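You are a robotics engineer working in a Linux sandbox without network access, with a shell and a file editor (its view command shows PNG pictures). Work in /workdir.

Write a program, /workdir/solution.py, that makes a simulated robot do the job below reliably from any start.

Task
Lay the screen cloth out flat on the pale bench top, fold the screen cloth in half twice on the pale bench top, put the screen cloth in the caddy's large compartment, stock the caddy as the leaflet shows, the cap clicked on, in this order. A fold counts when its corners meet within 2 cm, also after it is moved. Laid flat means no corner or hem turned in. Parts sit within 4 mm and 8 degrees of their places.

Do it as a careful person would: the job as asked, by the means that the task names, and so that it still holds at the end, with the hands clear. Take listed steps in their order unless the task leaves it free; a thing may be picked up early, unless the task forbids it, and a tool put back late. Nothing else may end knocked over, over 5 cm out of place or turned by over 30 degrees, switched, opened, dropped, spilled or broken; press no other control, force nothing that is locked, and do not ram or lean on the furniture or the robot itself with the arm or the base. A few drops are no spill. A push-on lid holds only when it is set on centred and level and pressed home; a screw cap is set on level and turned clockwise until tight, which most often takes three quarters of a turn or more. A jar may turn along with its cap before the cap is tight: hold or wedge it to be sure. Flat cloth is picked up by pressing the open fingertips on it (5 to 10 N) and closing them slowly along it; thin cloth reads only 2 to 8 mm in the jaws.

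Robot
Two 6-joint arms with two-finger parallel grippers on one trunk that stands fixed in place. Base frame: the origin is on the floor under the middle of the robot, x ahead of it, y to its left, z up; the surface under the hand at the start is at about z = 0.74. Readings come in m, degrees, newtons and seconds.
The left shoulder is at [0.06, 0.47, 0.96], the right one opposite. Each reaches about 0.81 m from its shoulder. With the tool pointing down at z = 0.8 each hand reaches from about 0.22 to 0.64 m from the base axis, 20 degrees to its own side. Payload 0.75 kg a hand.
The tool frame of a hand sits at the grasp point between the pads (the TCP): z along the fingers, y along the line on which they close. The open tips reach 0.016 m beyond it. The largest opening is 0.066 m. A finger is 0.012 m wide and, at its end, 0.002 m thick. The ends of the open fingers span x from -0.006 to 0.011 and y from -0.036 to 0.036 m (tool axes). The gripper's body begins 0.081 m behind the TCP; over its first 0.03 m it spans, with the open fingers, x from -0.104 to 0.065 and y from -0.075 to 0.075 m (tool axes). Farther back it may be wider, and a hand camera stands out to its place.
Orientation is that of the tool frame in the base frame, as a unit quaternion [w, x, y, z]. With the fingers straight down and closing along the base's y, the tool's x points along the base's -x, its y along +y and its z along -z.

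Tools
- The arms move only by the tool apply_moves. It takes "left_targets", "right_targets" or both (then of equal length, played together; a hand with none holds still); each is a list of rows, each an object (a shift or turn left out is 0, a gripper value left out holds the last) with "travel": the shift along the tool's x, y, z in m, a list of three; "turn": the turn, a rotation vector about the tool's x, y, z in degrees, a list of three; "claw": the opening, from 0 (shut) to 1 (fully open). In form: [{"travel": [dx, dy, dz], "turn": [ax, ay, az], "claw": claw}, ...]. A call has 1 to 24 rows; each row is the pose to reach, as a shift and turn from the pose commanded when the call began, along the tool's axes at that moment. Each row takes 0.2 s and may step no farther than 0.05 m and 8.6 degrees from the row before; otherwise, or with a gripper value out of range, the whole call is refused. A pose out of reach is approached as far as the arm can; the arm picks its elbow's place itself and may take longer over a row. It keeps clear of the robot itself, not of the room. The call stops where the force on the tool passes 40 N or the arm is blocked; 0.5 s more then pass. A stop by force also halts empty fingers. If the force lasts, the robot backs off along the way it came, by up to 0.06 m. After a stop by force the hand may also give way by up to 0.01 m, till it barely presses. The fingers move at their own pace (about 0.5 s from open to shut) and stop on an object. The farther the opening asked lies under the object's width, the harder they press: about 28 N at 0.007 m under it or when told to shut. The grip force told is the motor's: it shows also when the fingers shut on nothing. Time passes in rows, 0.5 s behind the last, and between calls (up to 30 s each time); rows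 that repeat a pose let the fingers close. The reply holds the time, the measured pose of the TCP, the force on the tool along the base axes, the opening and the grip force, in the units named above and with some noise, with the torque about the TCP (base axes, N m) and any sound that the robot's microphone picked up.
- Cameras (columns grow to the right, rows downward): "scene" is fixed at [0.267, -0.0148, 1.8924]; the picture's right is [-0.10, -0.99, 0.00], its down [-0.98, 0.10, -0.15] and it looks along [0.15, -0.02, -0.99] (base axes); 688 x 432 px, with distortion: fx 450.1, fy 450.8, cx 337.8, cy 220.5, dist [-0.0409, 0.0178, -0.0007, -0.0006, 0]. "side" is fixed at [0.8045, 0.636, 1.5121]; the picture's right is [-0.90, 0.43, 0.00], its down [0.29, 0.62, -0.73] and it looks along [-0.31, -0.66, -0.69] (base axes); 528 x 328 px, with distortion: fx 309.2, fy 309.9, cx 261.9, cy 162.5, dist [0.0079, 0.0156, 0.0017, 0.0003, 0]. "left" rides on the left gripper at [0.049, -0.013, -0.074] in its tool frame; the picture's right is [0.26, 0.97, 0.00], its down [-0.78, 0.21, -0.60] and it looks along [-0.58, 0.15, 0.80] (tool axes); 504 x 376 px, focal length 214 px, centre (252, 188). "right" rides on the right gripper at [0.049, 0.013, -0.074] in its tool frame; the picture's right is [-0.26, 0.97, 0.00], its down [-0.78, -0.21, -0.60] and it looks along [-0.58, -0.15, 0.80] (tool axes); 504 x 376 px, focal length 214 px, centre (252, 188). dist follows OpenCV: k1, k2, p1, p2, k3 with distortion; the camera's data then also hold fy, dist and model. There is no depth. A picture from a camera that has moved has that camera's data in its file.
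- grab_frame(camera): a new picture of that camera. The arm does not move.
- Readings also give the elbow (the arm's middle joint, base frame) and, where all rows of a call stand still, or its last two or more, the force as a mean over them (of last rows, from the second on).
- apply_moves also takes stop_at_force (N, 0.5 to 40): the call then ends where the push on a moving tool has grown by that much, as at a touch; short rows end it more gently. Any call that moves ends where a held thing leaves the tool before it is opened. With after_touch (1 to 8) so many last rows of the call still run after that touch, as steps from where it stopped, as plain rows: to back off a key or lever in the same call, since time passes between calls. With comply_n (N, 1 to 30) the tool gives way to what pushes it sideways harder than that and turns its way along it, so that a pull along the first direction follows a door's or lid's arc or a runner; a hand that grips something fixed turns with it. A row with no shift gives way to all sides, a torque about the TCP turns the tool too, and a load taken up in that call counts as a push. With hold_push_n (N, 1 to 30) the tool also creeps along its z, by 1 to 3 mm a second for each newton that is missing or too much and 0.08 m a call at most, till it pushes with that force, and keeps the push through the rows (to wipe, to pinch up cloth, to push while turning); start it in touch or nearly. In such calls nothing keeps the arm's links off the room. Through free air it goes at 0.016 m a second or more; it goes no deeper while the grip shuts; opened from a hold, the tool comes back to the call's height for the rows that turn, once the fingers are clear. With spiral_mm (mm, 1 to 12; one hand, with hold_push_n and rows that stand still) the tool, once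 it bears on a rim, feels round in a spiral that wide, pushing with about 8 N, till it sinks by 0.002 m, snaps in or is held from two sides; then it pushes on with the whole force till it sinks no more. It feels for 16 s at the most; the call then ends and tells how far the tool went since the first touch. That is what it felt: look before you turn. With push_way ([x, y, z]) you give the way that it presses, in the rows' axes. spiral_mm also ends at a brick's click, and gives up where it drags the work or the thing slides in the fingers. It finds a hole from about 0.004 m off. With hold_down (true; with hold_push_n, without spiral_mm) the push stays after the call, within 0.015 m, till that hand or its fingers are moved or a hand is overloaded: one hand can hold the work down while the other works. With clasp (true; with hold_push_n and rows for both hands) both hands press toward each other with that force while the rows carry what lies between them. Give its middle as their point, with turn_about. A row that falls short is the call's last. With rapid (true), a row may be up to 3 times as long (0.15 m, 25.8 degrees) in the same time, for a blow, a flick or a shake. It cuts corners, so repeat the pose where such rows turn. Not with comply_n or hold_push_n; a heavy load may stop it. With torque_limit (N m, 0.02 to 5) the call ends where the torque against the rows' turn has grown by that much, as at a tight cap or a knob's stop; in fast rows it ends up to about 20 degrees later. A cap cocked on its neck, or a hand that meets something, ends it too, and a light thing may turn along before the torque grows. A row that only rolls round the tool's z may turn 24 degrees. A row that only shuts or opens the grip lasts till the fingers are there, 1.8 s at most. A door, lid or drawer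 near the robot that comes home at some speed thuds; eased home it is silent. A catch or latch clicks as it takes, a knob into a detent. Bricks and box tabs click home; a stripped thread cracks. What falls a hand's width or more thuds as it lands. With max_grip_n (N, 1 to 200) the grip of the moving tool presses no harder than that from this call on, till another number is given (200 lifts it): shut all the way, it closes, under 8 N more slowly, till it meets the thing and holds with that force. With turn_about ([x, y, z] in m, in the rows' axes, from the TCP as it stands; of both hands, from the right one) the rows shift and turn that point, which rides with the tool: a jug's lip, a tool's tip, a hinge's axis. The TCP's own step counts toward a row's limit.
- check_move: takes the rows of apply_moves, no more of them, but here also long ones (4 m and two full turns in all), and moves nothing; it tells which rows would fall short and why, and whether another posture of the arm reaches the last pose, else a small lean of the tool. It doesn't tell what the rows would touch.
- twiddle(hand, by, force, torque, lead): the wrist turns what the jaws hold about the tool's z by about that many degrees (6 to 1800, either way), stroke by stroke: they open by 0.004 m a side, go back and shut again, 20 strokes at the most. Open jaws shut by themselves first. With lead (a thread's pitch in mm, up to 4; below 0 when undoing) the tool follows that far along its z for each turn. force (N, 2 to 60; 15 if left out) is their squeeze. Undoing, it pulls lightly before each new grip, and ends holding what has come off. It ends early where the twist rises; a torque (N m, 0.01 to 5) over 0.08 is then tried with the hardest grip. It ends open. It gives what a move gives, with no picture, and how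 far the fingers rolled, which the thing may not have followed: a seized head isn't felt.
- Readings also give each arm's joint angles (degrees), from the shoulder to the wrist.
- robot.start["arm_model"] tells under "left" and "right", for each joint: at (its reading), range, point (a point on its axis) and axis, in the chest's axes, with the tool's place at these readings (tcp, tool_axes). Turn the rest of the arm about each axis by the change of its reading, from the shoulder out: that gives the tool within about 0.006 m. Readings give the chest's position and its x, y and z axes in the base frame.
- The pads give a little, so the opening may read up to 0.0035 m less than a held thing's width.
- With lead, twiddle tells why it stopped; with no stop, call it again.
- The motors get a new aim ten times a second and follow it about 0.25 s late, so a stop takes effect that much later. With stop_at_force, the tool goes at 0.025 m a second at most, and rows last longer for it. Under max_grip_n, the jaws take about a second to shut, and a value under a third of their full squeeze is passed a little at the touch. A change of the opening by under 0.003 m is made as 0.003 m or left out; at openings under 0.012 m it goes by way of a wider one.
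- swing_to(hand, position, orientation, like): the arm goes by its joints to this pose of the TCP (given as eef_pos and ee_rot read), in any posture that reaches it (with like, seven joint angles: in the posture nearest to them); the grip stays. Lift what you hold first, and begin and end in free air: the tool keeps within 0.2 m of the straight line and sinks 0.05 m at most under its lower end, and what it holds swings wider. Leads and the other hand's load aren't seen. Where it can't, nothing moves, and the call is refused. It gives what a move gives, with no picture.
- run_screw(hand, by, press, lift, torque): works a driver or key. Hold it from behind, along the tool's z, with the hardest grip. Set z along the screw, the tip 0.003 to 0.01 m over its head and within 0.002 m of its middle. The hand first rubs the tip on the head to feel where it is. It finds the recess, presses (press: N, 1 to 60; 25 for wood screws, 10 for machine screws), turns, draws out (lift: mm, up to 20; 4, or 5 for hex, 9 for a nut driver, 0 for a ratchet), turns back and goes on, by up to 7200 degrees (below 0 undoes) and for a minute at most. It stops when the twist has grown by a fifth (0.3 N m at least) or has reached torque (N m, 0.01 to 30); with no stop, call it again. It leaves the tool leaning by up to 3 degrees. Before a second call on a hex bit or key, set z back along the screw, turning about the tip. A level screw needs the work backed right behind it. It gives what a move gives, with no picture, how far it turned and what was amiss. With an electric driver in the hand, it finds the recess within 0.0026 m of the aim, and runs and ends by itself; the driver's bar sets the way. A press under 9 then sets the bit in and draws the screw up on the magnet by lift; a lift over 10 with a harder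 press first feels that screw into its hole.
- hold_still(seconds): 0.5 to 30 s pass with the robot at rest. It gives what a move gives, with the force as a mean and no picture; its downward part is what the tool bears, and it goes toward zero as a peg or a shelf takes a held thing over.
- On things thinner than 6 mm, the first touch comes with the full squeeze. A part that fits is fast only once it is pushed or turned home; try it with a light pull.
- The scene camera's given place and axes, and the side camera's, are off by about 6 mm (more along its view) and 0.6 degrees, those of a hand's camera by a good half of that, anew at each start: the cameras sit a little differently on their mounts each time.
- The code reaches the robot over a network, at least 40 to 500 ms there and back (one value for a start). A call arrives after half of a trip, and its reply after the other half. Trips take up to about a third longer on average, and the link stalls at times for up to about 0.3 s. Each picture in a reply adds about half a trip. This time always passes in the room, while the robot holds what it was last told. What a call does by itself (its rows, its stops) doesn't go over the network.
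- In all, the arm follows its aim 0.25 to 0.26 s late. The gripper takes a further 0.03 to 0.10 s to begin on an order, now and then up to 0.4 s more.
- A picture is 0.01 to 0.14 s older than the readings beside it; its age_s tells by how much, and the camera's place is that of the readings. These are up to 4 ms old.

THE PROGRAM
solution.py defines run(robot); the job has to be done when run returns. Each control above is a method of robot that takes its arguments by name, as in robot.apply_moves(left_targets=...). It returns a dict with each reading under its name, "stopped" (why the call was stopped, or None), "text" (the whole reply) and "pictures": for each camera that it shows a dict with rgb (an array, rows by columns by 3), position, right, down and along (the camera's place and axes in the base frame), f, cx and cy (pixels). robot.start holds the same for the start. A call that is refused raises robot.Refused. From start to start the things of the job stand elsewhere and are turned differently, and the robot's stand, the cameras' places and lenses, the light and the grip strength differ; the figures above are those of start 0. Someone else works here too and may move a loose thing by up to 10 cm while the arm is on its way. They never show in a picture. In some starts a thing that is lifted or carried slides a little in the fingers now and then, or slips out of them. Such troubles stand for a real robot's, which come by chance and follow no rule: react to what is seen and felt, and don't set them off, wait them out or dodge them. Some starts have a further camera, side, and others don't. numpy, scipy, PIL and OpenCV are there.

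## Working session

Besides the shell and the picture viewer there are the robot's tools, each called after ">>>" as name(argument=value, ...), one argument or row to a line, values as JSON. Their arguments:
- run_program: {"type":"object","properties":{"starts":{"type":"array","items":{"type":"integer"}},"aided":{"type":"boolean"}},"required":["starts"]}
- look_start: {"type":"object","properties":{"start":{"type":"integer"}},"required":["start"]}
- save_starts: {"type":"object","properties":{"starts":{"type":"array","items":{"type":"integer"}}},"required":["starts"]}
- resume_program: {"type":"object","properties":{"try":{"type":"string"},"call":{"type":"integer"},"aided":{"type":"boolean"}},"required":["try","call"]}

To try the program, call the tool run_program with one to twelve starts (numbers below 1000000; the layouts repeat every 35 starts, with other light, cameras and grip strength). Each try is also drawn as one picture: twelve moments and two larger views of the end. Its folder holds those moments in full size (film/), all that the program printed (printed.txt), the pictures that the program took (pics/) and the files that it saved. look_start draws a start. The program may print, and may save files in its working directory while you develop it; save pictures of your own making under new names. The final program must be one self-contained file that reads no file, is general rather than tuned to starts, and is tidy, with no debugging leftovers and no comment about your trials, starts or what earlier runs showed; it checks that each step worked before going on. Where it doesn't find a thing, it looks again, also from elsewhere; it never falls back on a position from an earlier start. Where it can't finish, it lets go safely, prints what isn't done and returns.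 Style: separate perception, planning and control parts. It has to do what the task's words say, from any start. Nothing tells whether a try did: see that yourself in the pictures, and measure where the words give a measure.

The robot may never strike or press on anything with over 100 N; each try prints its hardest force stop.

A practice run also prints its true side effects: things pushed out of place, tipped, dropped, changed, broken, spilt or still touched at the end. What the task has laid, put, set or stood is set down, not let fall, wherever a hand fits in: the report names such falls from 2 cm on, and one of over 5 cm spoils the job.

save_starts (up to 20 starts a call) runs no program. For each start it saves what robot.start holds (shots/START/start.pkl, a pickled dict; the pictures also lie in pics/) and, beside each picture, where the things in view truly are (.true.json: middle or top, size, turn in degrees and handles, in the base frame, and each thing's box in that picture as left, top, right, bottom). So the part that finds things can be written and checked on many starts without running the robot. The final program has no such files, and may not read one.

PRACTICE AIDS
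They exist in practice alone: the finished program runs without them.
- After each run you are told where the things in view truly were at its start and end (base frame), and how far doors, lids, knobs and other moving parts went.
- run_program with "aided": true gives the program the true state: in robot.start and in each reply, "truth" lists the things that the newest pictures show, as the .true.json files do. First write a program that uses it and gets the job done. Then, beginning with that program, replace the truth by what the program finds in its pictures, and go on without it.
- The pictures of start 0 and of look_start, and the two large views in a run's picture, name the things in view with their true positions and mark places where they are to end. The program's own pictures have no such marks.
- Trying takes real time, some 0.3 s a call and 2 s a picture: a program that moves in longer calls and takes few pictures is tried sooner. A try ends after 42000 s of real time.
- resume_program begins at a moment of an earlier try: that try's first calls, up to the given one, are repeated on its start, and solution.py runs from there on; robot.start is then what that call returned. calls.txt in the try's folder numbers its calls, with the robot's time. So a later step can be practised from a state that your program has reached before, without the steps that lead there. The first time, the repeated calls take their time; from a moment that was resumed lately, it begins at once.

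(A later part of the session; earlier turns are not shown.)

>>> resume_program(
  try="022_start0",
  call=173,
  aided=true,
)

```text
start 0: the program ran to its end; ended at 409 s after 18 calls; force stops 0; side effects: none; picture: runs/028_start0/film.png
truly, at the start (base frame, m): screen cloth middle [0.488, 0.124, 0.759], its own corners [[0.597, 0.109, 0.745], [0.553, 0.144, 0.741], [0.482, 0.215, 0.745], [0.432, -0.009, 0.767]], 31% lying open; pale bench top top [0.645, -0.14, 0.74], turned 90.0 degrees; caddy's large compartment top [0.464, -0.435, 0.744], turned -90.0 degrees; screen cleaner middle [0.41, 0.305, 0.799], turned 159.0 degrees; dusting brush middle [0.33, 0.185, 0.8], turned -90.0 degrees; swab tube middle [0.348, 0.106, 0.789], turned -46.0 degrees; air bulb middle [0.304, -0.095, 0.801], turned -39.0 degrees; pump cap middle [0.425, 0.205, 0.755], turned 130.0 degrees; supplies tray middle [0.33, 0.18, 0.749], turned -90.0 degrees
truly, at the end (base frame, m): screen cloth middle [0.435, -0.034, 0.747], its own corners [[0.358, -0.074, 0.741], [0.338, -0.078, 0.744], [0.341, -0.073, 0.743], [0.349, -0.065, 0.742]], 27% lying open; pale bench top top [0.645, -0.14, 0.74], turned 90.0 degrees; caddy's large compartment top [0.464, -0.435, 0.744], turned -90.0 degrees; screen cleaner middle [0.41, 0.305, 0.799], turned 159.0 degrees; dusting brush middle [0.33, 0.185, 0.8], turned -90.0 degrees; swab tube middle [0.56, 0.362, 0.785], turned -6.0 degrees; air bulb middle [0.344, -0.62, 0.801], turned -124.0 degrees; pump cap middle [0.425, 0.205, 0.755], turned 130.0 degrees; supplies tray middle [0.33, 0.18, 0.749], turned -90.0 degrees
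shut t 386.6 real 25 tip [ 0.4299 -0.0116  0.7447] err [ 4.3281 -2.1558  5.7086] w 0.0038 F [-1.3  2.6  6. ]   [[0.569, -0.113, 0.742], [0.288, -0.121, 0.746], [0.288, -0.117, 0.744], [0.573, -0.106, 0.741]] 0.46
shut corners [[0.569, -0.113, 0.742], [0.288, -0.121, 0.746], [0.288, -0.117, 0.744], [0.573, -0.106, 0.741]] gaps [281.0, 281.0, 8.0, 4.0, 285.0, 285.0]
0.9999999999999999 1.1102230246251565e-16
hang corners [[0.302, -0.075, 0.784], [0.272, -0.07, 0.785], [0.278, -0.068, 0.785], [0.295, -0.067, 0.784]] gaps [30.0, 25.0, 11.0, 6.0, 23.0, 17.0]
CHECKPOINT hang call 182 t 394.1
touch at 0.9169999999999999
laid corners [[0.358, -0.074, 0.741], [0.335, -0.075, 0.743], [0.34, -0.071, 0.742], [0.349, -0.065, 0.742]] gaps [23.0, 18.0, 13.0, 6.0, 17.0, 11.0]
area 0.021745081383998333 {'name': 'screen cloth', 'centre': [0.435, -0.034, 0.747], 'corners': [[0.338, -0.078, 0.744], [0.478, -0.128, 0.741], [0.515, 0.016, 0.747], [0.389, 0.057, 0.745]], 'top_z': 0.775, 'own_corners': [[0.358, -0.074, 0.741], [0.338, -0.078, 0.744], [0.341, -0.073, 0.743], [0.349, -0.065, 0.742]], 'lies_open': 0.27}
q corners [[0.358, -0.074, 0.741], [0.338, -0.078, 0.744], [0.341, -0.073, 0.743], [0.349, -0.065, 0.742]] gaps [21.0, 17.0, 13.0, 6.0, 17.0, 11.0]
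CHECKPOINT q call 191 t 408.9
```

```bash
cd /workdir/dev; python3 show.py last 's0*' 3 400
```

```text
(no output)
```

View /workdir/view/a.png

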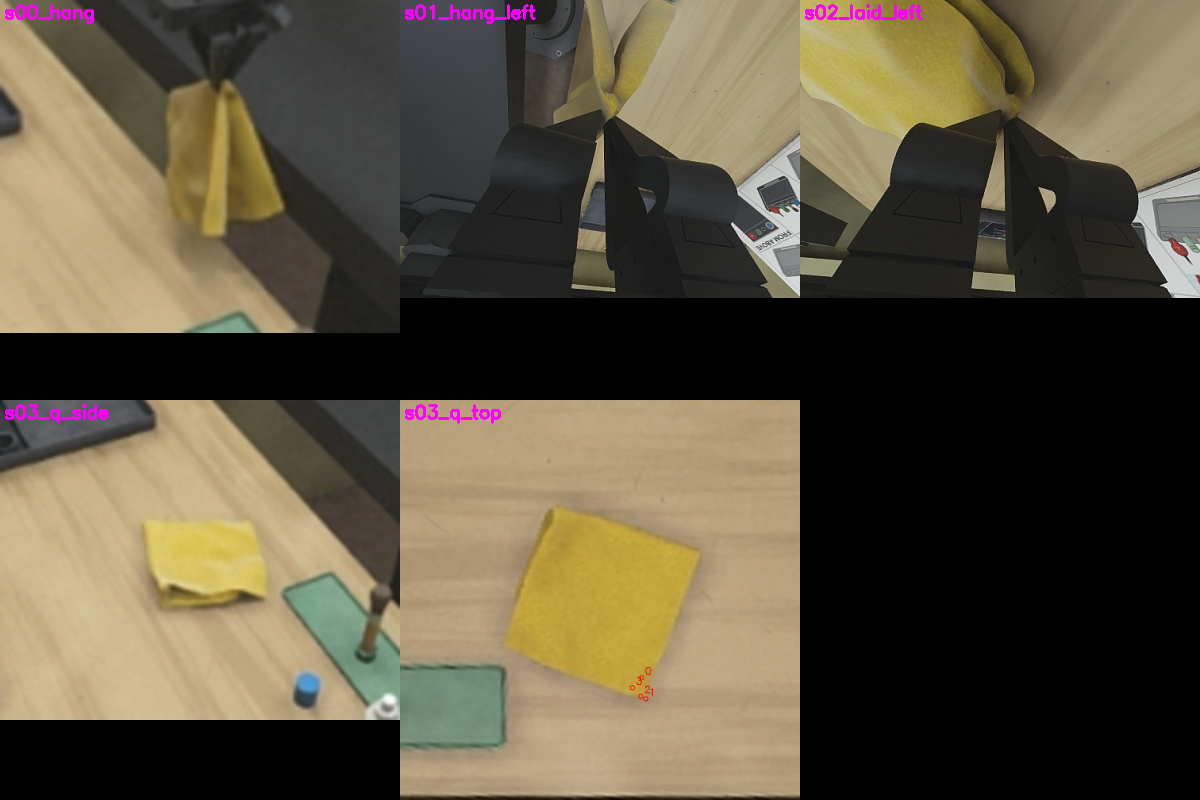

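```bash
cd /workdir/dev; cat >> x.py <<'EOF'
def gaps(rig,tag):
    C=corners(rig); print(tag,cs(rig),'gaps',np.round(1000*length(C[:,None]-C[None])[np.triu_indices(4,1)]).astype(int).tolist())
def ogo(rig,s,keys):
    """x,y,z,g,lean,tilt(towards g+90)"""
    K=np.array(keys,float); n=np.maximum(length(np.diff(K[:,:3],axis=0))/0.03,abs(np.diff(K[:,3:],axis=0)).max(1)/6).astype(int)+1
    R=np.vstack([np.linspace(a,b,c+1)[1:] for a,b,c in zip(K,K[1:],n)])
    path=[leanx(P(r[:2],r[2],hand_axes(r[3],r[4])),r[5],r[3]+90) for r in R]
    m=min(reach_left(rig.errors[s],p) for p in path)
    if m<1: print('REACH',m)
    return rig.play({s:path})
def ofold(rig,o,tilt=45,hang_lean=-10,tag='q'):
    m,L,Wd,a=frame(o); g=wrap(a+90,180); u=direction(g); O=m-u*Wd/2; s='right'
    po=P(O+0.022*u,0.74,hand_axes(g,30))
    rig.travel({s:po.shifted(0.12*UP)},openings={s:0.05}); rig.move(s,po.shifted(0.03*UP)); shut(rig,s,po,0.05,0.001,rows=10,h=0.03)
    x,y=po.tip[:2]; l=hang_lean
    ogo(rig,s,[(x,y,0.74,g,30,0),(x+0.01,y,0.80,g,30,0),(x+0.03,y,0.88,g,10,0),(x+0.04,y,0.95,0,l,0),(0.39,0.02,0.95,0,l,10)]); rig.take(rig.robot.hold_still(seconds=0.5)); gaps(rig,'hang')
    checkpoint(rig,tag+'hang')
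    ogo(rig,s,[(0.39,0.02,0.95,0,l,10),(0.39,0.01,0.925,0,l,10),(0.39,-0.05,0.905,0,l,15),(0.39,-0.19,0.775,0,l,tilt),(0.39,-0.22,0.75,0,l,tilt)]); gaps(rig,'laid')
    p=rig.arms[s].goal; rig.grip({s:0.012},rows=1); gaps(rig,'open'); rig.move(s,p.shifted(-0.05*p.axes[:,2]),speed=0.08); home(rig,[s]); o=zoom(rig,tag); gaps(rig,tag); checkpoint(rig,tag); return o
EOF
cat > e20.py <<'EOF'
def run(robot):
    rig=begin(robot,'017_start0/half.pkl'); ofold(rig,see_cloth(rig.look('scene')))
EOF
python3 build.py dbg.py x.py e20.py
```

```text
(no output)
```

>>> resume_program(
  try="017_start0",
  call=166,
  aided=true,
)

```text
start 0: the program ran to its end; ended at 380 s after 16 calls; force stops 0; side effects: screen cloth is still touched; picture: runs/029_start0/film.png
truly, at the start (base frame, m): screen cloth middle [0.488, 0.124, 0.759], its own corners [[0.597, 0.109, 0.745], [0.553, 0.144, 0.741], [0.482, 0.215, 0.745], [0.432, -0.009, 0.767]], 31% lying open; pale bench top top [0.645, -0.14, 0.74], turned 90.0 degrees; caddy's large compartment top [0.464, -0.435, 0.744], turned -90.0 degrees; screen cleaner middle [0.41, 0.305, 0.799], turned 159.0 degrees; dusting brush middle [0.33, 0.185, 0.8], turned -90.0 degrees; swab tube middle [0.348, 0.106, 0.789], turned -46.0 degrees; air bulb middle [0.304, -0.095, 0.801], turned -39.0 degrees; pump cap middle [0.425, 0.205, 0.755], turned 130.0 degrees; supplies tray middle [0.33, 0.18, 0.749], turned -90.0 degrees
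truly, at the end (base frame, m): screen cloth middle [0.069, -0.237, 0.937], its own corners [[0.069, -0.233, 0.851], [0.065, -0.268, 0.838], [0.064, -0.238, 0.835], [0.072, -0.228, 0.848]], 11% lying open; pale bench top top [0.645, -0.14, 0.74], turned 90.0 degrees; caddy's large compartment top [0.469, -0.445, 0.744], turned -87.0 degrees; screen cleaner middle [0.41, 0.305, 0.799], turned 159.0 degrees; dusting brush middle [0.33, 0.185, 0.8], turned -90.0 degrees; swab tube middle [0.348, 0.106, 0.789], turned -46.0 degrees; air bulb middle [0.344, -0.62, 0.801], turned -124.0 degrees; pump cap middle [0.425, 0.205, 0.755], turned 130.0 degrees; supplies tray middle [0.33, 0.18, 0.749], turned -90.0 degrees
shut t 355.3 real 22 tip [ 0.3514 -0.1214  0.7436] err [2.8714 2.7221 4.5777] w 0.0099 F [-1.4 -2.   8.2]   [[0.439, -0.265, 0.742], [0.45, 0.02, 0.741], [0.457, 0.019, 0.748], [0.45, -0.267, 0.741]] 0.46
REACH -7.958477181622319
hang [[360, 0, 778], [329, 18, 773], [343, 21, 767], [367, 0, 773]] gaps [36, 29, 9, 16, 42, 32]
CHECKPOINT qhang call 173 t 362.1
REACH -7.95924465210469
laid [[372, -54, 743], [332, -46, 741], [356, -34, 744], [378, -52, 743]] gaps [41, 26, 6, 27, 46, 28]
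open [[372, -54, 743], [332, -46, 741], [357, -34, 744], [379, -52, 743]] gaps [41, 25, 7, 28, 47, 28]
area 0.004302700458993058 {'name': 'screen cloth', 'centre': [0.07, -0.237, 0.937], 'corners': [[0.007, -0.242, 0.906], [0.035, -0.302, 0.887], [0.138, -0.275, 0.943], [0.091, -0.143, 0.934]], 'top_z': 1.044, 'own_corners': [[0.072, -0.235, 0.85], [0.067, -0.269, 0.838], [0.067, -0.239, 0.834], [0.074, -0.23, 0.848]], 'lies_open': 0.11}
q [[72, -235, 850], [67, -269, 838], [67, -239, 834], [74, -230, 848]] gaps [36, 17, 6, 30, 41, 18]
CHECKPOINT q call 182 t 379.8
```

```bash
cd /workdir/dev; python3 show.py last 's0*' 3 400
```

```text
(no output)
```

View /workdir/view/a.png

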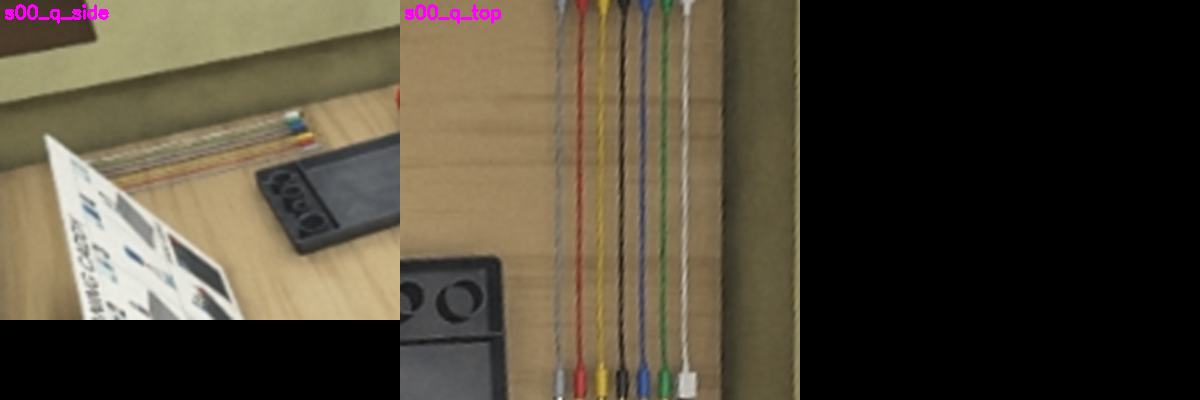

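```bash
cd /workdir/src; wc -l *; cat 00_head.py 10_geometry.py 20_percept_base.py
```

```text
   22 00_head.py
  238 10_geometry.py
   75 20_percept_base.py
  197 21_calibration.py
   90 22_cloth_view.py
  104 30_plan_base.py
  107 31_plan_hands.py
  226 50_control.py
   35 60_setup.py
 1094 total
"""Spread and fold the screen cloth, put it in the caddy, and stock the caddy.

The file has five parts: geometry, perception, planning, control and the job.
Lengths are in metres, angles in degrees unless a name or a comment says otherwise.
"""
import itertools
from dataclasses import dataclass, field

import cv2
import numpy as np
from scipy.ndimage import map_coordinates
from scipy.optimize import brentq, least_squares
from scipy.spatial.distance import cdist
from scipy.spatial.transform import Rotation

BENCH_Z = 0.74
SIDES = ("left", "right")
UP = np.array([0.0, 0.0, 1.0])


class Trouble(Exception):
    """A step could not be done."""


# ======================================================================================
# Geometry: rotations, the arms' kinematics and the cameras
# ======================================================================================

SHOULDER = {"left": np.array([0.06, 0.47, 0.96]), "right": np.array([0.06, -0.47, 0.96])}
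MIRROR = {"left": -1.0, "right": 1.0}
UPPER_ARM, FOREARM, HAND = np.array([0.06, 0.0, 0.3]), 0.3, 0.1997
FINGERS_DOWN = np.diag([-1.0, 1.0, -1.0])
FINGERS_AHEAD = np.array([[0.0, 0.0, 1.0], [0.0, 1.0, 0.0], [-1.0, 0.0, 0.0]])
FULL_OPENING = 0.066
TIP = np.array([0.0035, 0.0, 0.0155])          # midway between the fingertips, in tool axes
CAMERA_PLACE = {"left": np.array([0.04858, -0.01287, -0.07434]),
                "right": np.array([0.04885, 0.01200, -0.07430])}
CAMERA_AXES = {"left": np.array([[0.2567, -0.7758, -0.5765], [0.9665, 0.2061, 0.1530], [0.0002, -0.5964, 0.8027]]),
               "right": np.array([[-0.2552, -0.7760, -0.5768], [0.9669, -0.2050, -0.1520], [-0.0003, -0.5965, 0.8026]])}


def rot_x(angle):
    c, s = np.cos(np.radians(angle)), np.sin(np.radians(angle))
    return np.array([[1, 0, 0], [0, c, -s], [0, s, c]])


def rot_y(angle):
    c, s = np.cos(np.radians(angle)), np.sin(np.radians(angle))
    return np.array([[c, 0, s], [0, 1, 0], [-s, 0, c]])


def rot_z(angle):
    c, s = np.cos(np.radians(angle)), np.sin(np.radians(angle))
    return np.array([[c, -s, 0], [s, c, 0], [0, 0, 1]])


def turn_matrix(vector):
    """The rotation for a rotation vector in radians."""
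    return Rotation.from_rotvec(vector).as_matrix()


def turn_vector(matrix):
    """The rotation vector, in radians, of a rotation."""
    return Rotation.from_matrix(matrix).as_rotvec()


def unit(vector):
    vector = np.asarray(vector, float)
    return vector / (np.linalg.norm(vector, axis=-1, keepdims=True) + 1e-12)


def length(vector):
    return np.linalg.norm(vector, axis=-1)


def heading(vector):
    return float(np.degrees(np.arctan2(vector[1], vector[0])))


def direction(angle):
    return np.array([np.cos(np.radians(angle)), np.sin(np.radians(angle))])


def wrap(angle, period=360.0):
    return (angle + period / 2) % period - period / 2


def at_height(point, z):
    return np.array([point[0], point[1], z])


def hand_axes(yaw, lean=0.0):
    """Tool axes with the fingers down, leaning towards the heading yaw, and closing across it."""
    return rot_z(yaw) @ rot_y(-lean) @ FINGERS_DOWN


@dataclass
class Pose:
    place: np.ndarray
    axes: np.ndarray

    def point(self, local):
        return self.place + np.asarray(local) @ self.axes.T

    def local(self, point):
        return (np.asarray(point) - self.place) @ self.axes

    def shifted(self, shift):
        return Pose(self.place + shift, self.axes)

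    @property
    def tip(self):
        return self.point(TIP)

    @staticmethod
    def with_tip(tip, axes):
        return Pose(np.asarray(tip) - axes @ TIP, axes)


def forward(side, joints):
    mirror = MIRROR[side]
    axes = rot_z(mirror * joints[0]) @ rot_y(joints[1])
    place = SHOULDER[side] + axes @ UPPER_ARM
    axes = axes @ rot_y(joints[2] - 90)
    place = place + FOREARM * axes[:, 0]
    axes = axes @ rot_x(mirror * joints[3]) @ rot_y(joints[4]) @ rot_x(mirror * joints[5])
    return Pose(place + HAND * axes[:, 0], axes @ FINGERS_AHEAD)


def inverse(side, pose):
    """Joint angles with the elbow up. Out of reach, the arm is stretched towards the pose."""
    wrist = pose.place - HAND * pose.axes[:, 2] - SHOULDER[side]
    upper = length(UPPER_ARM)
    span = np.clip(length(wrist), 0.05, upper + FOREARM - 1e-6)
    kink = np.degrees(np.arctan2(UPPER_ARM[0], UPPER_ARM[2]))
    rise = np.degrees(np.arctan2(wrist[2], length(wrist[:2])))
    at_shoulder = np.degrees(np.arccos((upper ** 2 + span ** 2 - FOREARM ** 2) / (2 * upper * span)))
    at_elbow = np.degrees(np.arccos((upper ** 2 + FOREARM ** 2 - span ** 2) / (2 * upper * FOREARM)))
    azimuth, shoulder, elbow = heading(wrist), 90 - kink - rise - at_shoulder, 180 - at_elbow + kink
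    m = (rot_z(azimuth) @ rot_y(shoulder + elbow - 90)).T @ pose.axes @ FINGERS_AHEAD.T
    roll, pitch, twist = np.degrees([np.arctan2(m[1, 0], -m[2, 0]), np.arccos(np.clip(m[0, 0], -1, 1)),
                                     np.arctan2(m[0, 1], m[0, 2])])
    mirror = MIRROR[side]
    return np.array([mirror * azimuth, shoulder, elbow, mirror * roll, pitch, mirror * twist])


@dataclass
class ArmErrors:
    """How an arm and its camera truly differ from what the motors read."""
    side: str
    values: np.ndarray = field(default_factory=lambda: np.zeros(18))
    SPREAD = np.r_[2.0, 1.0, 1.0, 4.0, 1.5, 3.0, [0.004] * 3, [0.004] * 3, [0.006] * 3, [0.5] * 3]

    def joint_errors(self, joints):
        offsets, flex = self.values[:6].copy(), self.values[15:18]
        offsets[[1, 2, 4]] += flex * gravity_levers(joints) / [0.4, 0.3, 0.2]
        return offsets

    def true_pose(self, joints):
        return forward(self.side, joints + self.joint_errors(joints)).shifted(self.values[6:9])

    def motor_angles(self, pose):
        joints = inverse(self.side, pose.shifted(-self.values[6:9]))
        return joints - self.joint_errors(joints)

    def camera_on_hand(self):
        return Pose(CAMERA_PLACE[self.side] + self.values[9:12],
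                    turn_matrix(self.values[12:15]) @ CAMERA_AXES[self.side])

    def camera_pose(self, joints):
        hand, mount = self.true_pose(joints), self.camera_on_hand()
        return Pose(hand.point(mount.place), hand.axes @ mount.axes)


def gravity_levers(joints):
    """The levers on which the arm's weight acts at the shoulder, the elbow and the wrist."""
    upper = (rot_y(joints[1]) @ UPPER_ARM)[0]
    fore = FOREARM * np.cos(np.radians(joints[1] + joints[2] - 90))
    hand = HAND * np.cos(np.radians(joints[1] + joints[2] + joints[4] - 90))
    return np.array([upper + 0.65 * fore + 0.25 * hand, fore + 0.4 * hand, hand])


class View:
    """A picture with its camera's lens and pose."""

    def __init__(self, picture):
        self.rgb = np.asarray(picture["rgb"])
        u, _, vt = np.linalg.svd(np.array([picture["right"], picture["down"], picture["along"]], float).T)
        self.pose = Pose(np.array(picture["position"], float), u @ vt)
        self.focal = np.array([picture["f"], picture.get("fy", picture["f"])], float)
        self.centre = np.array([picture["cx"], picture["cy"]], float) - 0.5
        self.distortion = np.array(picture.get("dist", np.zeros(5)), float)
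        self.joints = None
        self.cache = {}

    def distort(self, xy):
        if not self.distortion.any():
            return xy
        k1, k2, p1, p2, k3 = self.distortion
        x, y = xy[..., 0], xy[..., 1]
        r2 = x * x + y * y
        k = 1 + r2 * (k1 + r2 * (k2 + r2 * k3))
        return np.stack([x * k + 2 * p1 * x * y + p2 * (r2 + 2 * x * x),
                         y * k + p1 * (r2 + 2 * y * y) + 2 * p2 * x * y], -1)

    def project(self, points, pose=None):
        """Pixels of points; what lies behind the camera lands far outside the picture."""
        local = (pose or self.pose).local(points)
        xy = local[..., :2] / np.maximum(local[..., 2:], 1e-3)
        pixels = self.distort(np.clip(xy, -1.8, 1.8)) * self.focal + self.centre
        return np.where(local[..., 2:] > 0.01, pixels, -1e3)

    def rays(self, pixels):
        seen = (np.asarray(pixels, float) - self.centre) / self.focal
        xy = seen
        for _ in range(6):
            xy = xy + seen - self.distort(xy)
        return np.concatenate([xy, np.ones_like(xy[..., :1])], -1) @ self.pose.axes.T

    def on_plane(self, pixels, z=BENCH_Z):
        rays = self.rays(pixels)
        return self.pose.place + rays * (z - self.pose.place[2]) / rays[..., 2:]

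    def inside(self, pixels, margin=0):
        size = np.array(self.rgb.shape[1::-1])
        return ((pixels >= margin) & (pixels <= size - 1 - margin)).all(-1)


class Grid:
    """A map of part of the bench seen from above: rows run along -x, columns along -y."""

    def __init__(self, low, high, cell):
        self.high, self.cell = np.array(high[:2], float), cell
        self.shape = tuple(np.round((self.high - low[:2]) / cell).astype(int) + 1)
        self.xy = self.place(np.stack(np.indices(self.shape), -1))

    def place(self, index):
        return self.high - np.asarray(index) * self.cell

    def index(self, place):
        return (self.high - np.asarray(place)[..., :2]) / self.cell

    def pixels(self, view, z=BENCH_Z, pose=None):
        points = np.dstack([self.xy, np.full(self.shape, z)])
        return view.project(points, pose).astype(np.float32)

    def read(self, layer, places):
        return sample(layer, self.index(places)[..., ::-1])


def sample(image, pixels):
    """Interpolated values of a one-channel image at (column, row) positions; 0 outside."""
    pixels = np.asarray(pixels, float)
    flat = pixels.reshape(-1, 2)
    values = map_coordinates(image.astype(np.float32, copy=False), [flat[:, 1], flat[:, 0]], order=1)
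    return values.reshape(pixels.shape[:-1])


def remap(image, pixels):
    return cv2.remap(image.astype(np.float32, copy=False), pixels, None, cv2.INTER_LINEAR)


# ======================================================================================
# Perception: colours and edges
# ======================================================================================

def blur(image, sigma):
    return cv2.GaussianBlur(image.astype(np.float32, copy=False), (0, 0), sigma)


def disc(radius):
    size = 2 * max(int(round(radius)), 0) + 1
    return cv2.getStructuringElement(cv2.MORPH_ELLIPSE, (size, size))


def grow(mask, radius):
    return cv2.dilate(mask.astype(np.uint8), disc(radius)) > 0


def shrink(mask, radius):
    return cv2.erode(mask.astype(np.uint8), disc(radius)) > 0


def blobs(mask, smallest=1):
    """The connected parts of a mask, largest first."""
    count, labels, stats, _ = cv2.connectedComponentsWithStats(mask.astype(np.uint8))
    order = sorted(range(1, count), key=lambda i: -stats[i, cv2.CC_STAT_AREA])
    return [labels == i for i in order if stats[i, cv2.CC_STAT_AREA] >= smallest]


def log_colours(rgb, sigma):
    """log(red / green), log(green / blue) and log(green) of each pixel."""
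    logs = np.log(blur(rgb, sigma) + 4)
    return np.dstack([logs[..., 0] - logs[..., 1], logs[..., 1] - logs[..., 2], logs[..., 1]])


def wood_colour(rgb):
    """The log colour of the bench top: the commonest pale, warm colour in the picture."""
    values = log_colours(rgb, 1.0).reshape(-1, 3)
    values = values[(values[:, 2] > np.log(90)) & (abs(values[:, 0] - 0.2) < 0.19) & (abs(values[:, 1] - 0.4) < 0.3)]
    if len(values) < 500:
        return np.array([0.18, 0.36, 5.05])
    counts, reds, blues = np.histogram2d(values[:, 0], values[:, 1], bins=[38, 30], range=[[0.01, 0.39], [0.1, 0.7]])
    i, j = np.unravel_index(blur(counts, 1.5).argmax(), counts.shape)
    near = (abs(values[:, 0] - reds[i] - 0.005) < 0.04) & (abs(values[:, 1] - blues[j] - 0.01) < 0.08)
    return np.median(values[near], axis=0)


def tints(view):
    """Log colours relative to the bench top, which takes out the light's and the camera's cast."""
    if "tints" not in view.cache:
        view.cache["tints"] = log_colours(view.rgb, 0.8) - wood_colour(view.rgb)
    return view.cache["tints"]


def wood_mask(view):
    tint = tints(view)
    mask = ((tint[..., 0] / 0.085) ** 2 + (tint[..., 1] / 0.17) ** 2 < 1) & (tint[..., 2] > -0.5)
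    return grow(shrink(grow(mask, 1), 2), 1)


def find_edges(image, pixels, normals, reach):
    """Where the image rises most along each normal, within reach pixels, and by how much a pixel."""
    steps = np.arange(-reach - 0.5, reach + 0.6, 0.5)
    slope = np.gradient(sample(image, pixels[:, None] + steps[:, None] * normals[:, None]), 0.5, axis=1)
    best = slope[:, 1:-1].argmax(1) + 1
    before, peak, after = (slope[np.arange(len(pixels)), best + k] for k in (-1, 0, 1))
    offset = steps[best] + 0.25 * np.clip((before - after) / (before - 2 * peak + after - 1e-9), -2, 2)
    return pixels + offset[:, None] * normals, np.where((peak >= before) & (peak >= after), peak, 0.0)


def normals_of(pixels, ahead):
    """Unit normals on the right-hand side of the steps from pixels to ahead, as the picture shows them."""
    along = unit(ahead - pixels)
    return np.stack([-along[..., 1], along[..., 0]], -1)
```

```bash
cd /workdir/src; cat 22_cloth_view.py 30_plan_base.py 31_plan_hands.py
```

```text
# ======================================================================================
# Perception: the cloth's outline
# ======================================================================================

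CLOTH_Z = BENCH_Z + 0.002


def yellowness(view):
    """How much less blue than the bench top each warm pixel is: 0 on the wood, up to 0.6 on the cloth."""
    if "yellow" not in view.cache:
        tint = tints(view)
        warm = (tint[..., 0] > -0.16) & (tint[..., 0] < 0.24) & (tint[..., 2] > -1.3)
        view.cache["yellow"] = (1 - np.exp(-tint[..., 1])) * warm
    return view.cache["yellow"]


def cloth_mask(view, grid, z=CLOTH_Z):
    """The cloth on a map. Its sheen makes some folds pale, so the border is set by the yellow next to it."""
    yellow = remap(yellowness(view), grid.pixels(view, z))
    pixel = (view.pose.place[2] - z) / view.focal[0] / grid.cell
    rough = yellow > 0.13
    mask = shrink(rough, 2.2 * pixel) | (rough & (yellow > 0.5 * cv2.dilate(yellow, disc(2.5 * pixel))))
    return grow(shrink(mask, 0.002 / grid.cell), 0.002 / grid.cell), yellow


def polygon_area(points):
    x, y = points.T
    return 0.5 * float(x @ np.roll(y, -1) - y @ np.roll(x, -1))


def resampled(ring, step):
    """Evenly spaced points along a closed line."""
    ring = np.vstack([ring, ring[:1]])
    way = np.r_[0, np.cumsum(length(np.diff(ring, axis=0)))]
    marks = np.linspace(0, way[-1], max(int(way[-1] / step), 8), endpoint=False)
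    return np.stack([np.interp(marks, way, ring[:, k]) for k in range(2)], -1)


class Outline:
    """The cloth's outline on the bench, anticlockwise."""
    STEP = 0.002

    def __init__(self, points):
        self.points = resampled(points if polygon_area(points) > 0 else points[::-1], self.STEP)
        self.area = polygon_area(self.points)
        moments = cv2.moments(self.points.astype(np.float32) * 1000)
        self.middle = np.array([moments["m10"], moments["m01"]]) / moments["m00"] / 1000

    def along(self, index, way):
        """The point so far along the outline from the point with that index."""
        return self.points[(index + int(round(way / self.STEP))) % len(self.points)]

    def nearest(self, point):
        return int(length(self.points - point[:2]).argmin())

    def depth(self, points):
        """How far inside the outline each point lies; negative outside."""
        ring = (self.points * 1000).astype(np.float32)
        return np.array([cv2.pointPolygonTest(ring, (float(x), float(y)), True)
                         for x, y in np.atleast_2d(points)[:, :2] * 1000]) / 1000

    def angles(self, span):
        """The inner angle at each point, between the points span before and behind it."""
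        index = np.arange(len(self.points))
        back, ahead = self.along(index, -span) - self.points, self.along(index, span) - self.points
        return np.degrees(np.arctan2(ahead[:, 0] * back[:, 1] - ahead[:, 1] * back[:, 0], (back * ahead).sum(1))) % 360

    def tips(self, span=0.03, widest=135):
        """The indices of the outline's sharp points, sharpest first."""
        angles, reach = self.angles(span), int(span / self.STEP)
        around_each = np.min([np.roll(angles, shift) for shift in range(-reach, reach + 1)], axis=0)
        return sorted(np.flatnonzero((angles <= around_each) & (angles < widest)), key=lambda i: angles[i])

    def outward(self, index, span=0.03):
        """The direction in which the outline points at a tip, or faces on an edge."""
        chord = unit(self.points[index] - self.along(index, -span)) + unit(self.along(index, span) - self.points[index])
        return unit([chord[1], -chord[0]])


def see_cloth(view, z=CLOTH_Z):
    """The outline of the largest yellow patch, or None."""
    grid = Grid(np.array([0.1, -0.75]), np.array([0.9, 0.65]), 0.001)
    mask, yellow = cloth_mask(view, grid, z)
    patches = [patch for patch in blobs(mask, smallest=1500) if np.percentile(yellow[patch], 90) > 0.25]
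    if not patches:
        return None
    ring = max(cv2.findContours(patches[0].astype(np.uint8), cv2.RETR_EXTERNAL, cv2.CHAIN_APPROX_NONE)[0], key=len)
    return Outline(grid.place(ring[:, 0, ::-1].astype(float)))


# ======================================================================================
# Planning: reach, room and ways through free air
# ======================================================================================

JOINT_LIMITS = np.array([[-165, 165], [-98, 67.5], [20, 170], [-120, 120], [12, 120], [-168, 168]])
SAFE_Z = BENCH_Z + 0.16           # empty fingertips at this height pass over all that stands near


def reach_left(errors, pose):
    """How many degrees the tightest joint has to spare at a pose; negative out of reach."""
    joints = errors.motor_angles(pose)
    return float(min((joints - JOINT_LIMITS[:, 0]).min(), (JOINT_LIMITS[:, 1] - joints).min()))


def leaning(side, place, yaw, lean):
    """Tool axes that close across the heading yaw, and lean away from the shoulder."""
    radial = heading(np.asarray(place)[:2] - SHOULDER[side][:2])
    return rot_z(radial) @ rot_y(-lean) @ rot_z(-radial) @ hand_axes(yaw)


def ball_box(low, high, radius):
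    """Balls (x, y, z, radius) that fill a box."""
    ticks = [np.linspace(a + radius, b - radius, int(np.ceil((b - a) / radius / 1.3))) for a, b in zip(low, high)]
    return np.array([[*centre, radius * 1.1] for centre in itertools.product(*ticks)])


HAND_BALLS = np.vstack([ball_box([-0.042, -0.075, -0.125], [0.042, 0.075, -0.081], 0.02),
                        ball_box([-0.04, -0.04, -0.2], [0.04, 0.04, -0.125], 0.035),
                        ball_box([-0.116, -0.026, -0.145], [-0.04, 0.026, -0.085], 0.025),
                        ball_box([0.03, -0.03, -0.11], [0.068, 0.03, -0.066], 0.018)])


def hand_balls(pose, opening):
    """The hand as balls (x, y, z, radius) in the base frame. The fingers taper towards their tips."""
    rise = np.array([0.002, 0.008, 0.015, 0.024, 0.035, 0.048, 0.063, 0.08])
    radius = 0.002 + 0.19 * rise
    fingers = [np.c_[TIP[0] + edge * 0.004 + 0 * rise, sign * (opening / 2 + radius), TIP[2] - rise, radius]
               for sign in (-1, 1) for edge in (-1, 1)]
    balls = np.vstack([*fingers, HAND_BALLS])
    return np.c_[pose.point(balls[:, :3]), balls[:, 3]]


def arm_balls(side, pose, opening=FULL_OPENING):
    joints, wrist = inverse(side, pose), pose.place - HAND * pose.axes[:, 2]
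    elbow = SHOULDER[side] + rot_z(MIRROR[side] * joints[0]) @ rot_y(joints[1]) @ UPPER_ARM
    return np.vstack([hand_balls(pose, opening), np.c_[np.linspace(wrist, elbow, 7), np.full(7, 0.042)]])


def arms_apart(poses):
    left, right = (arm_balls(side, poses[side]) for side in SIDES)
    return float((cdist(left[:, :3], right[:, :3]) - left[:, 3:] - right[:, 3]).min())


@dataclass
class Solid:
    """An upright prism on the bench: a rectangle, widened all round by a radius."""
    middle: np.ndarray
    top: float
    radius: float = 0.0
    half: tuple = (0.0, 0.0)
    yaw: float = 0.0

    def beside(self, points):
        """The distance of points from the prism as seen from above."""
        off = abs((np.asarray(points)[..., :2] - self.middle[:2]) @ rot_z(self.yaw)[:2, :2]) - self.half
        return length(np.maximum(off, 0)) + np.minimum(off.max(-1), 0) - self.radius

    def distance(self, points):
        off = np.stack([self.beside(points), points[..., 2] - self.top], -1)
        return length(np.maximum(off, 0)) + np.minimum(off.max(-1), 0)


def clearance(balls, solids):
    return min([float((solid.distance(balls[:, :3]) - balls[:, 3]).min()) for solid in solids], default=1.0)


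def polar_pose(side, azimuth, reach, z, lean=0.0, twist=0.0):
    """A pose at an azimuth (towards the robot's middle) and a reach from the shoulder."""
    yaw = MIRROR[side] * azimuth
    return Pose(at_height(SHOULDER[side][:2] + reach * direction(yaw), z),
                hand_axes(yaw, lean) @ rot_z(-MIRROR[side] * twist))


def stowed(side):
    """Over the robot's own base, where the hand hides nothing of the bench."""
    return polar_pose(side, 88, 0.24, 1.04)


def paths_apart(paths):
    """The least distance between the arms as they follow their paths row by row."""
    count = max(len(path) for path in paths.values())
    return min(arms_apart({side: path[min(row, len(path) - 1)] for side, path in paths.items()}) for row in range(count))


def transit(starts, goals, speed):
    """Paths that take the hands to their goals, one waiting for the other where they would meet."""
    paths = {side: around(side, starts[side], goals[side], speed) if side in goals else [starts[side]] for side in SIDES}
    options = [paths] + [{**paths, side: [starts[side]] * wait + paths[side]} for wait in (4, 8, 16, 32) for side in goals]
    for option in options:
        if paths_apart(option) > 0.015:
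            return {side: option[side] for side in goals}
    return None


# ======================================================================================
# Planning: pinches, and ways for one or two hands that hold the cloth
# ======================================================================================

PINCH_OPENING = 0.035
ROW_STEP = 0.03


def reaching(errors, tip, yaw, least=0.0):
    """The most upright pose that brings the fingertips to a point; None out of reach."""
    pose_at = lambda lean: Pose.with_tip(tip, leaning(errors.side, tip, yaw, lean))
    spare = lambda lean: reach_left(errors, pose_at(lean)) - 1.5
    for lean in np.arange(least, 91, 6.0):
        if spare(lean) >= 0:
            return pose_at(lean if lean == least else brentq(spare, lean - 6, lean, xtol=0.2))
    return None


def filled_in(keys, turning=6.0):
    """Rows from key to key; a key is x, y, z, a heading, and anything else that changes evenly."""
    keys = np.array(keys, float)
    counts = np.maximum(length(np.diff(keys[:, :3], axis=0)) / ROW_STEP, abs(np.diff(keys[:, 3])) / turning).astype(int) + 1
    return np.vstack([np.linspace(a, b, count + 1)[1:] for a, b, count in zip(keys, keys[1:], counts)])


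def hand_path(errors, rows):
    """Poses for rows of x, y, z and yaw; None if one is out of reach."""
    path = []
    for row in rows:
        path.append(reaching(errors, np.array(row[:3]), row[3]))
        if path[-1] is None:
            return None
    return path


def bar_paths(errors, rows, twists):
    """Poses of both hands for rows that give the line between their tips: its middle, heading and length."""
    paths = {}
    for side in SIDES:
        paths[side] = hand_path(errors[side], [[*(row[:2] + MIRROR[side] * row[4] / 2 * direction(row[3])), row[2],
                                                row[3] + twists[side]] for row in np.array(rows, float)])
        if paths[side] is None:
            return None
    return paths


def paths_clear(paths, solids, margin=0.004):
    """Whether hands with shut fingers keep clear of each other and of the solids."""
    if paths is None or (len(paths) == 2 and paths_apart(paths) < 0.008):
        return False
    return all(clearance(hand_balls(pose, 0.004), solids) > margin for path in paths.values() for pose in path)


@dataclass
class Spot:
    """A place on the cloth to pinch. The fingers raise a ridge with this heading, give or take the slack."""
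    place: np.ndarray
    ridge: float
    slack: float = 30.0
    opening: float = PINCH_OPENING


@dataclass
class Pinch:
    """A way to pinch a spot: the pose with both fingertips on the bench."""
    pose: Pose
    yaw: float
    opening: float
    cost: float

    def above(self, height):
        return self.pose.shifted(UP * height)


def pinches(errors, spot, solids):
    """The ways for one hand to pinch a spot, best first."""
    found, radial = [], heading(spot.place - SHOULDER[errors.side][:2])
    for flip, off in itertools.product((0, 180), np.arange(-90, 90, 10.0)):
        if abs(off) > spot.slack:
            continue
        yaw = radial + wrap(spot.ridge + flip + off - radial)
        for lean in (0, 8, 15, -10, 21, 26, -20, 31, 36, 40):
            option = Pinch(Pose.with_tip(at_height(spot.place, BENCH_Z), hand_axes(yaw, lean)), yaw, spot.opening,
                           (off / 30) ** 2 + (lean / 35) ** 2 + (abs(yaw - radial) / 200) ** 2)
            if (all(reach_left(errors, option.above(height)) > 0.5 for height in (-0.004, SAFE_Z - BENCH_Z))
                    and all(clearance(hand_balls(option.above(height), spot.opening + 0.004), solids) > 0.003
                            for height in (0, 0.02, 0.05, 0.08))):
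                found.append(option)
                break
    return sorted(found, key=lambda option: option.cost)


def pinch_pairs(errors, spots, solids):
    """The ways to pinch two spots, the first with the left hand, best first."""
    left, right = (pinches(errors[side], spot, solids) for side, spot in zip(SIDES, spots))
    for pair in sorted(itertools.product(left, right), key=lambda pair: pair[0].cost + pair[1].cost):
        if arms_apart({side: option.pose for side, option in zip(SIDES, pair)}) > 0.015:
            yield dict(zip(SIDES, pair))


def bar_between(grips):
    """The key of the line between two pinches, and each hand's yaw against that line."""
    left, right = (grips[side].pose.tip for side in SIDES)
    way = -90 + wrap(heading(right - left) + 90)
    return np.r_[(left + right) / 2, way, length(right - left)], {side: grips[side].yaw - way for side in SIDES}
```

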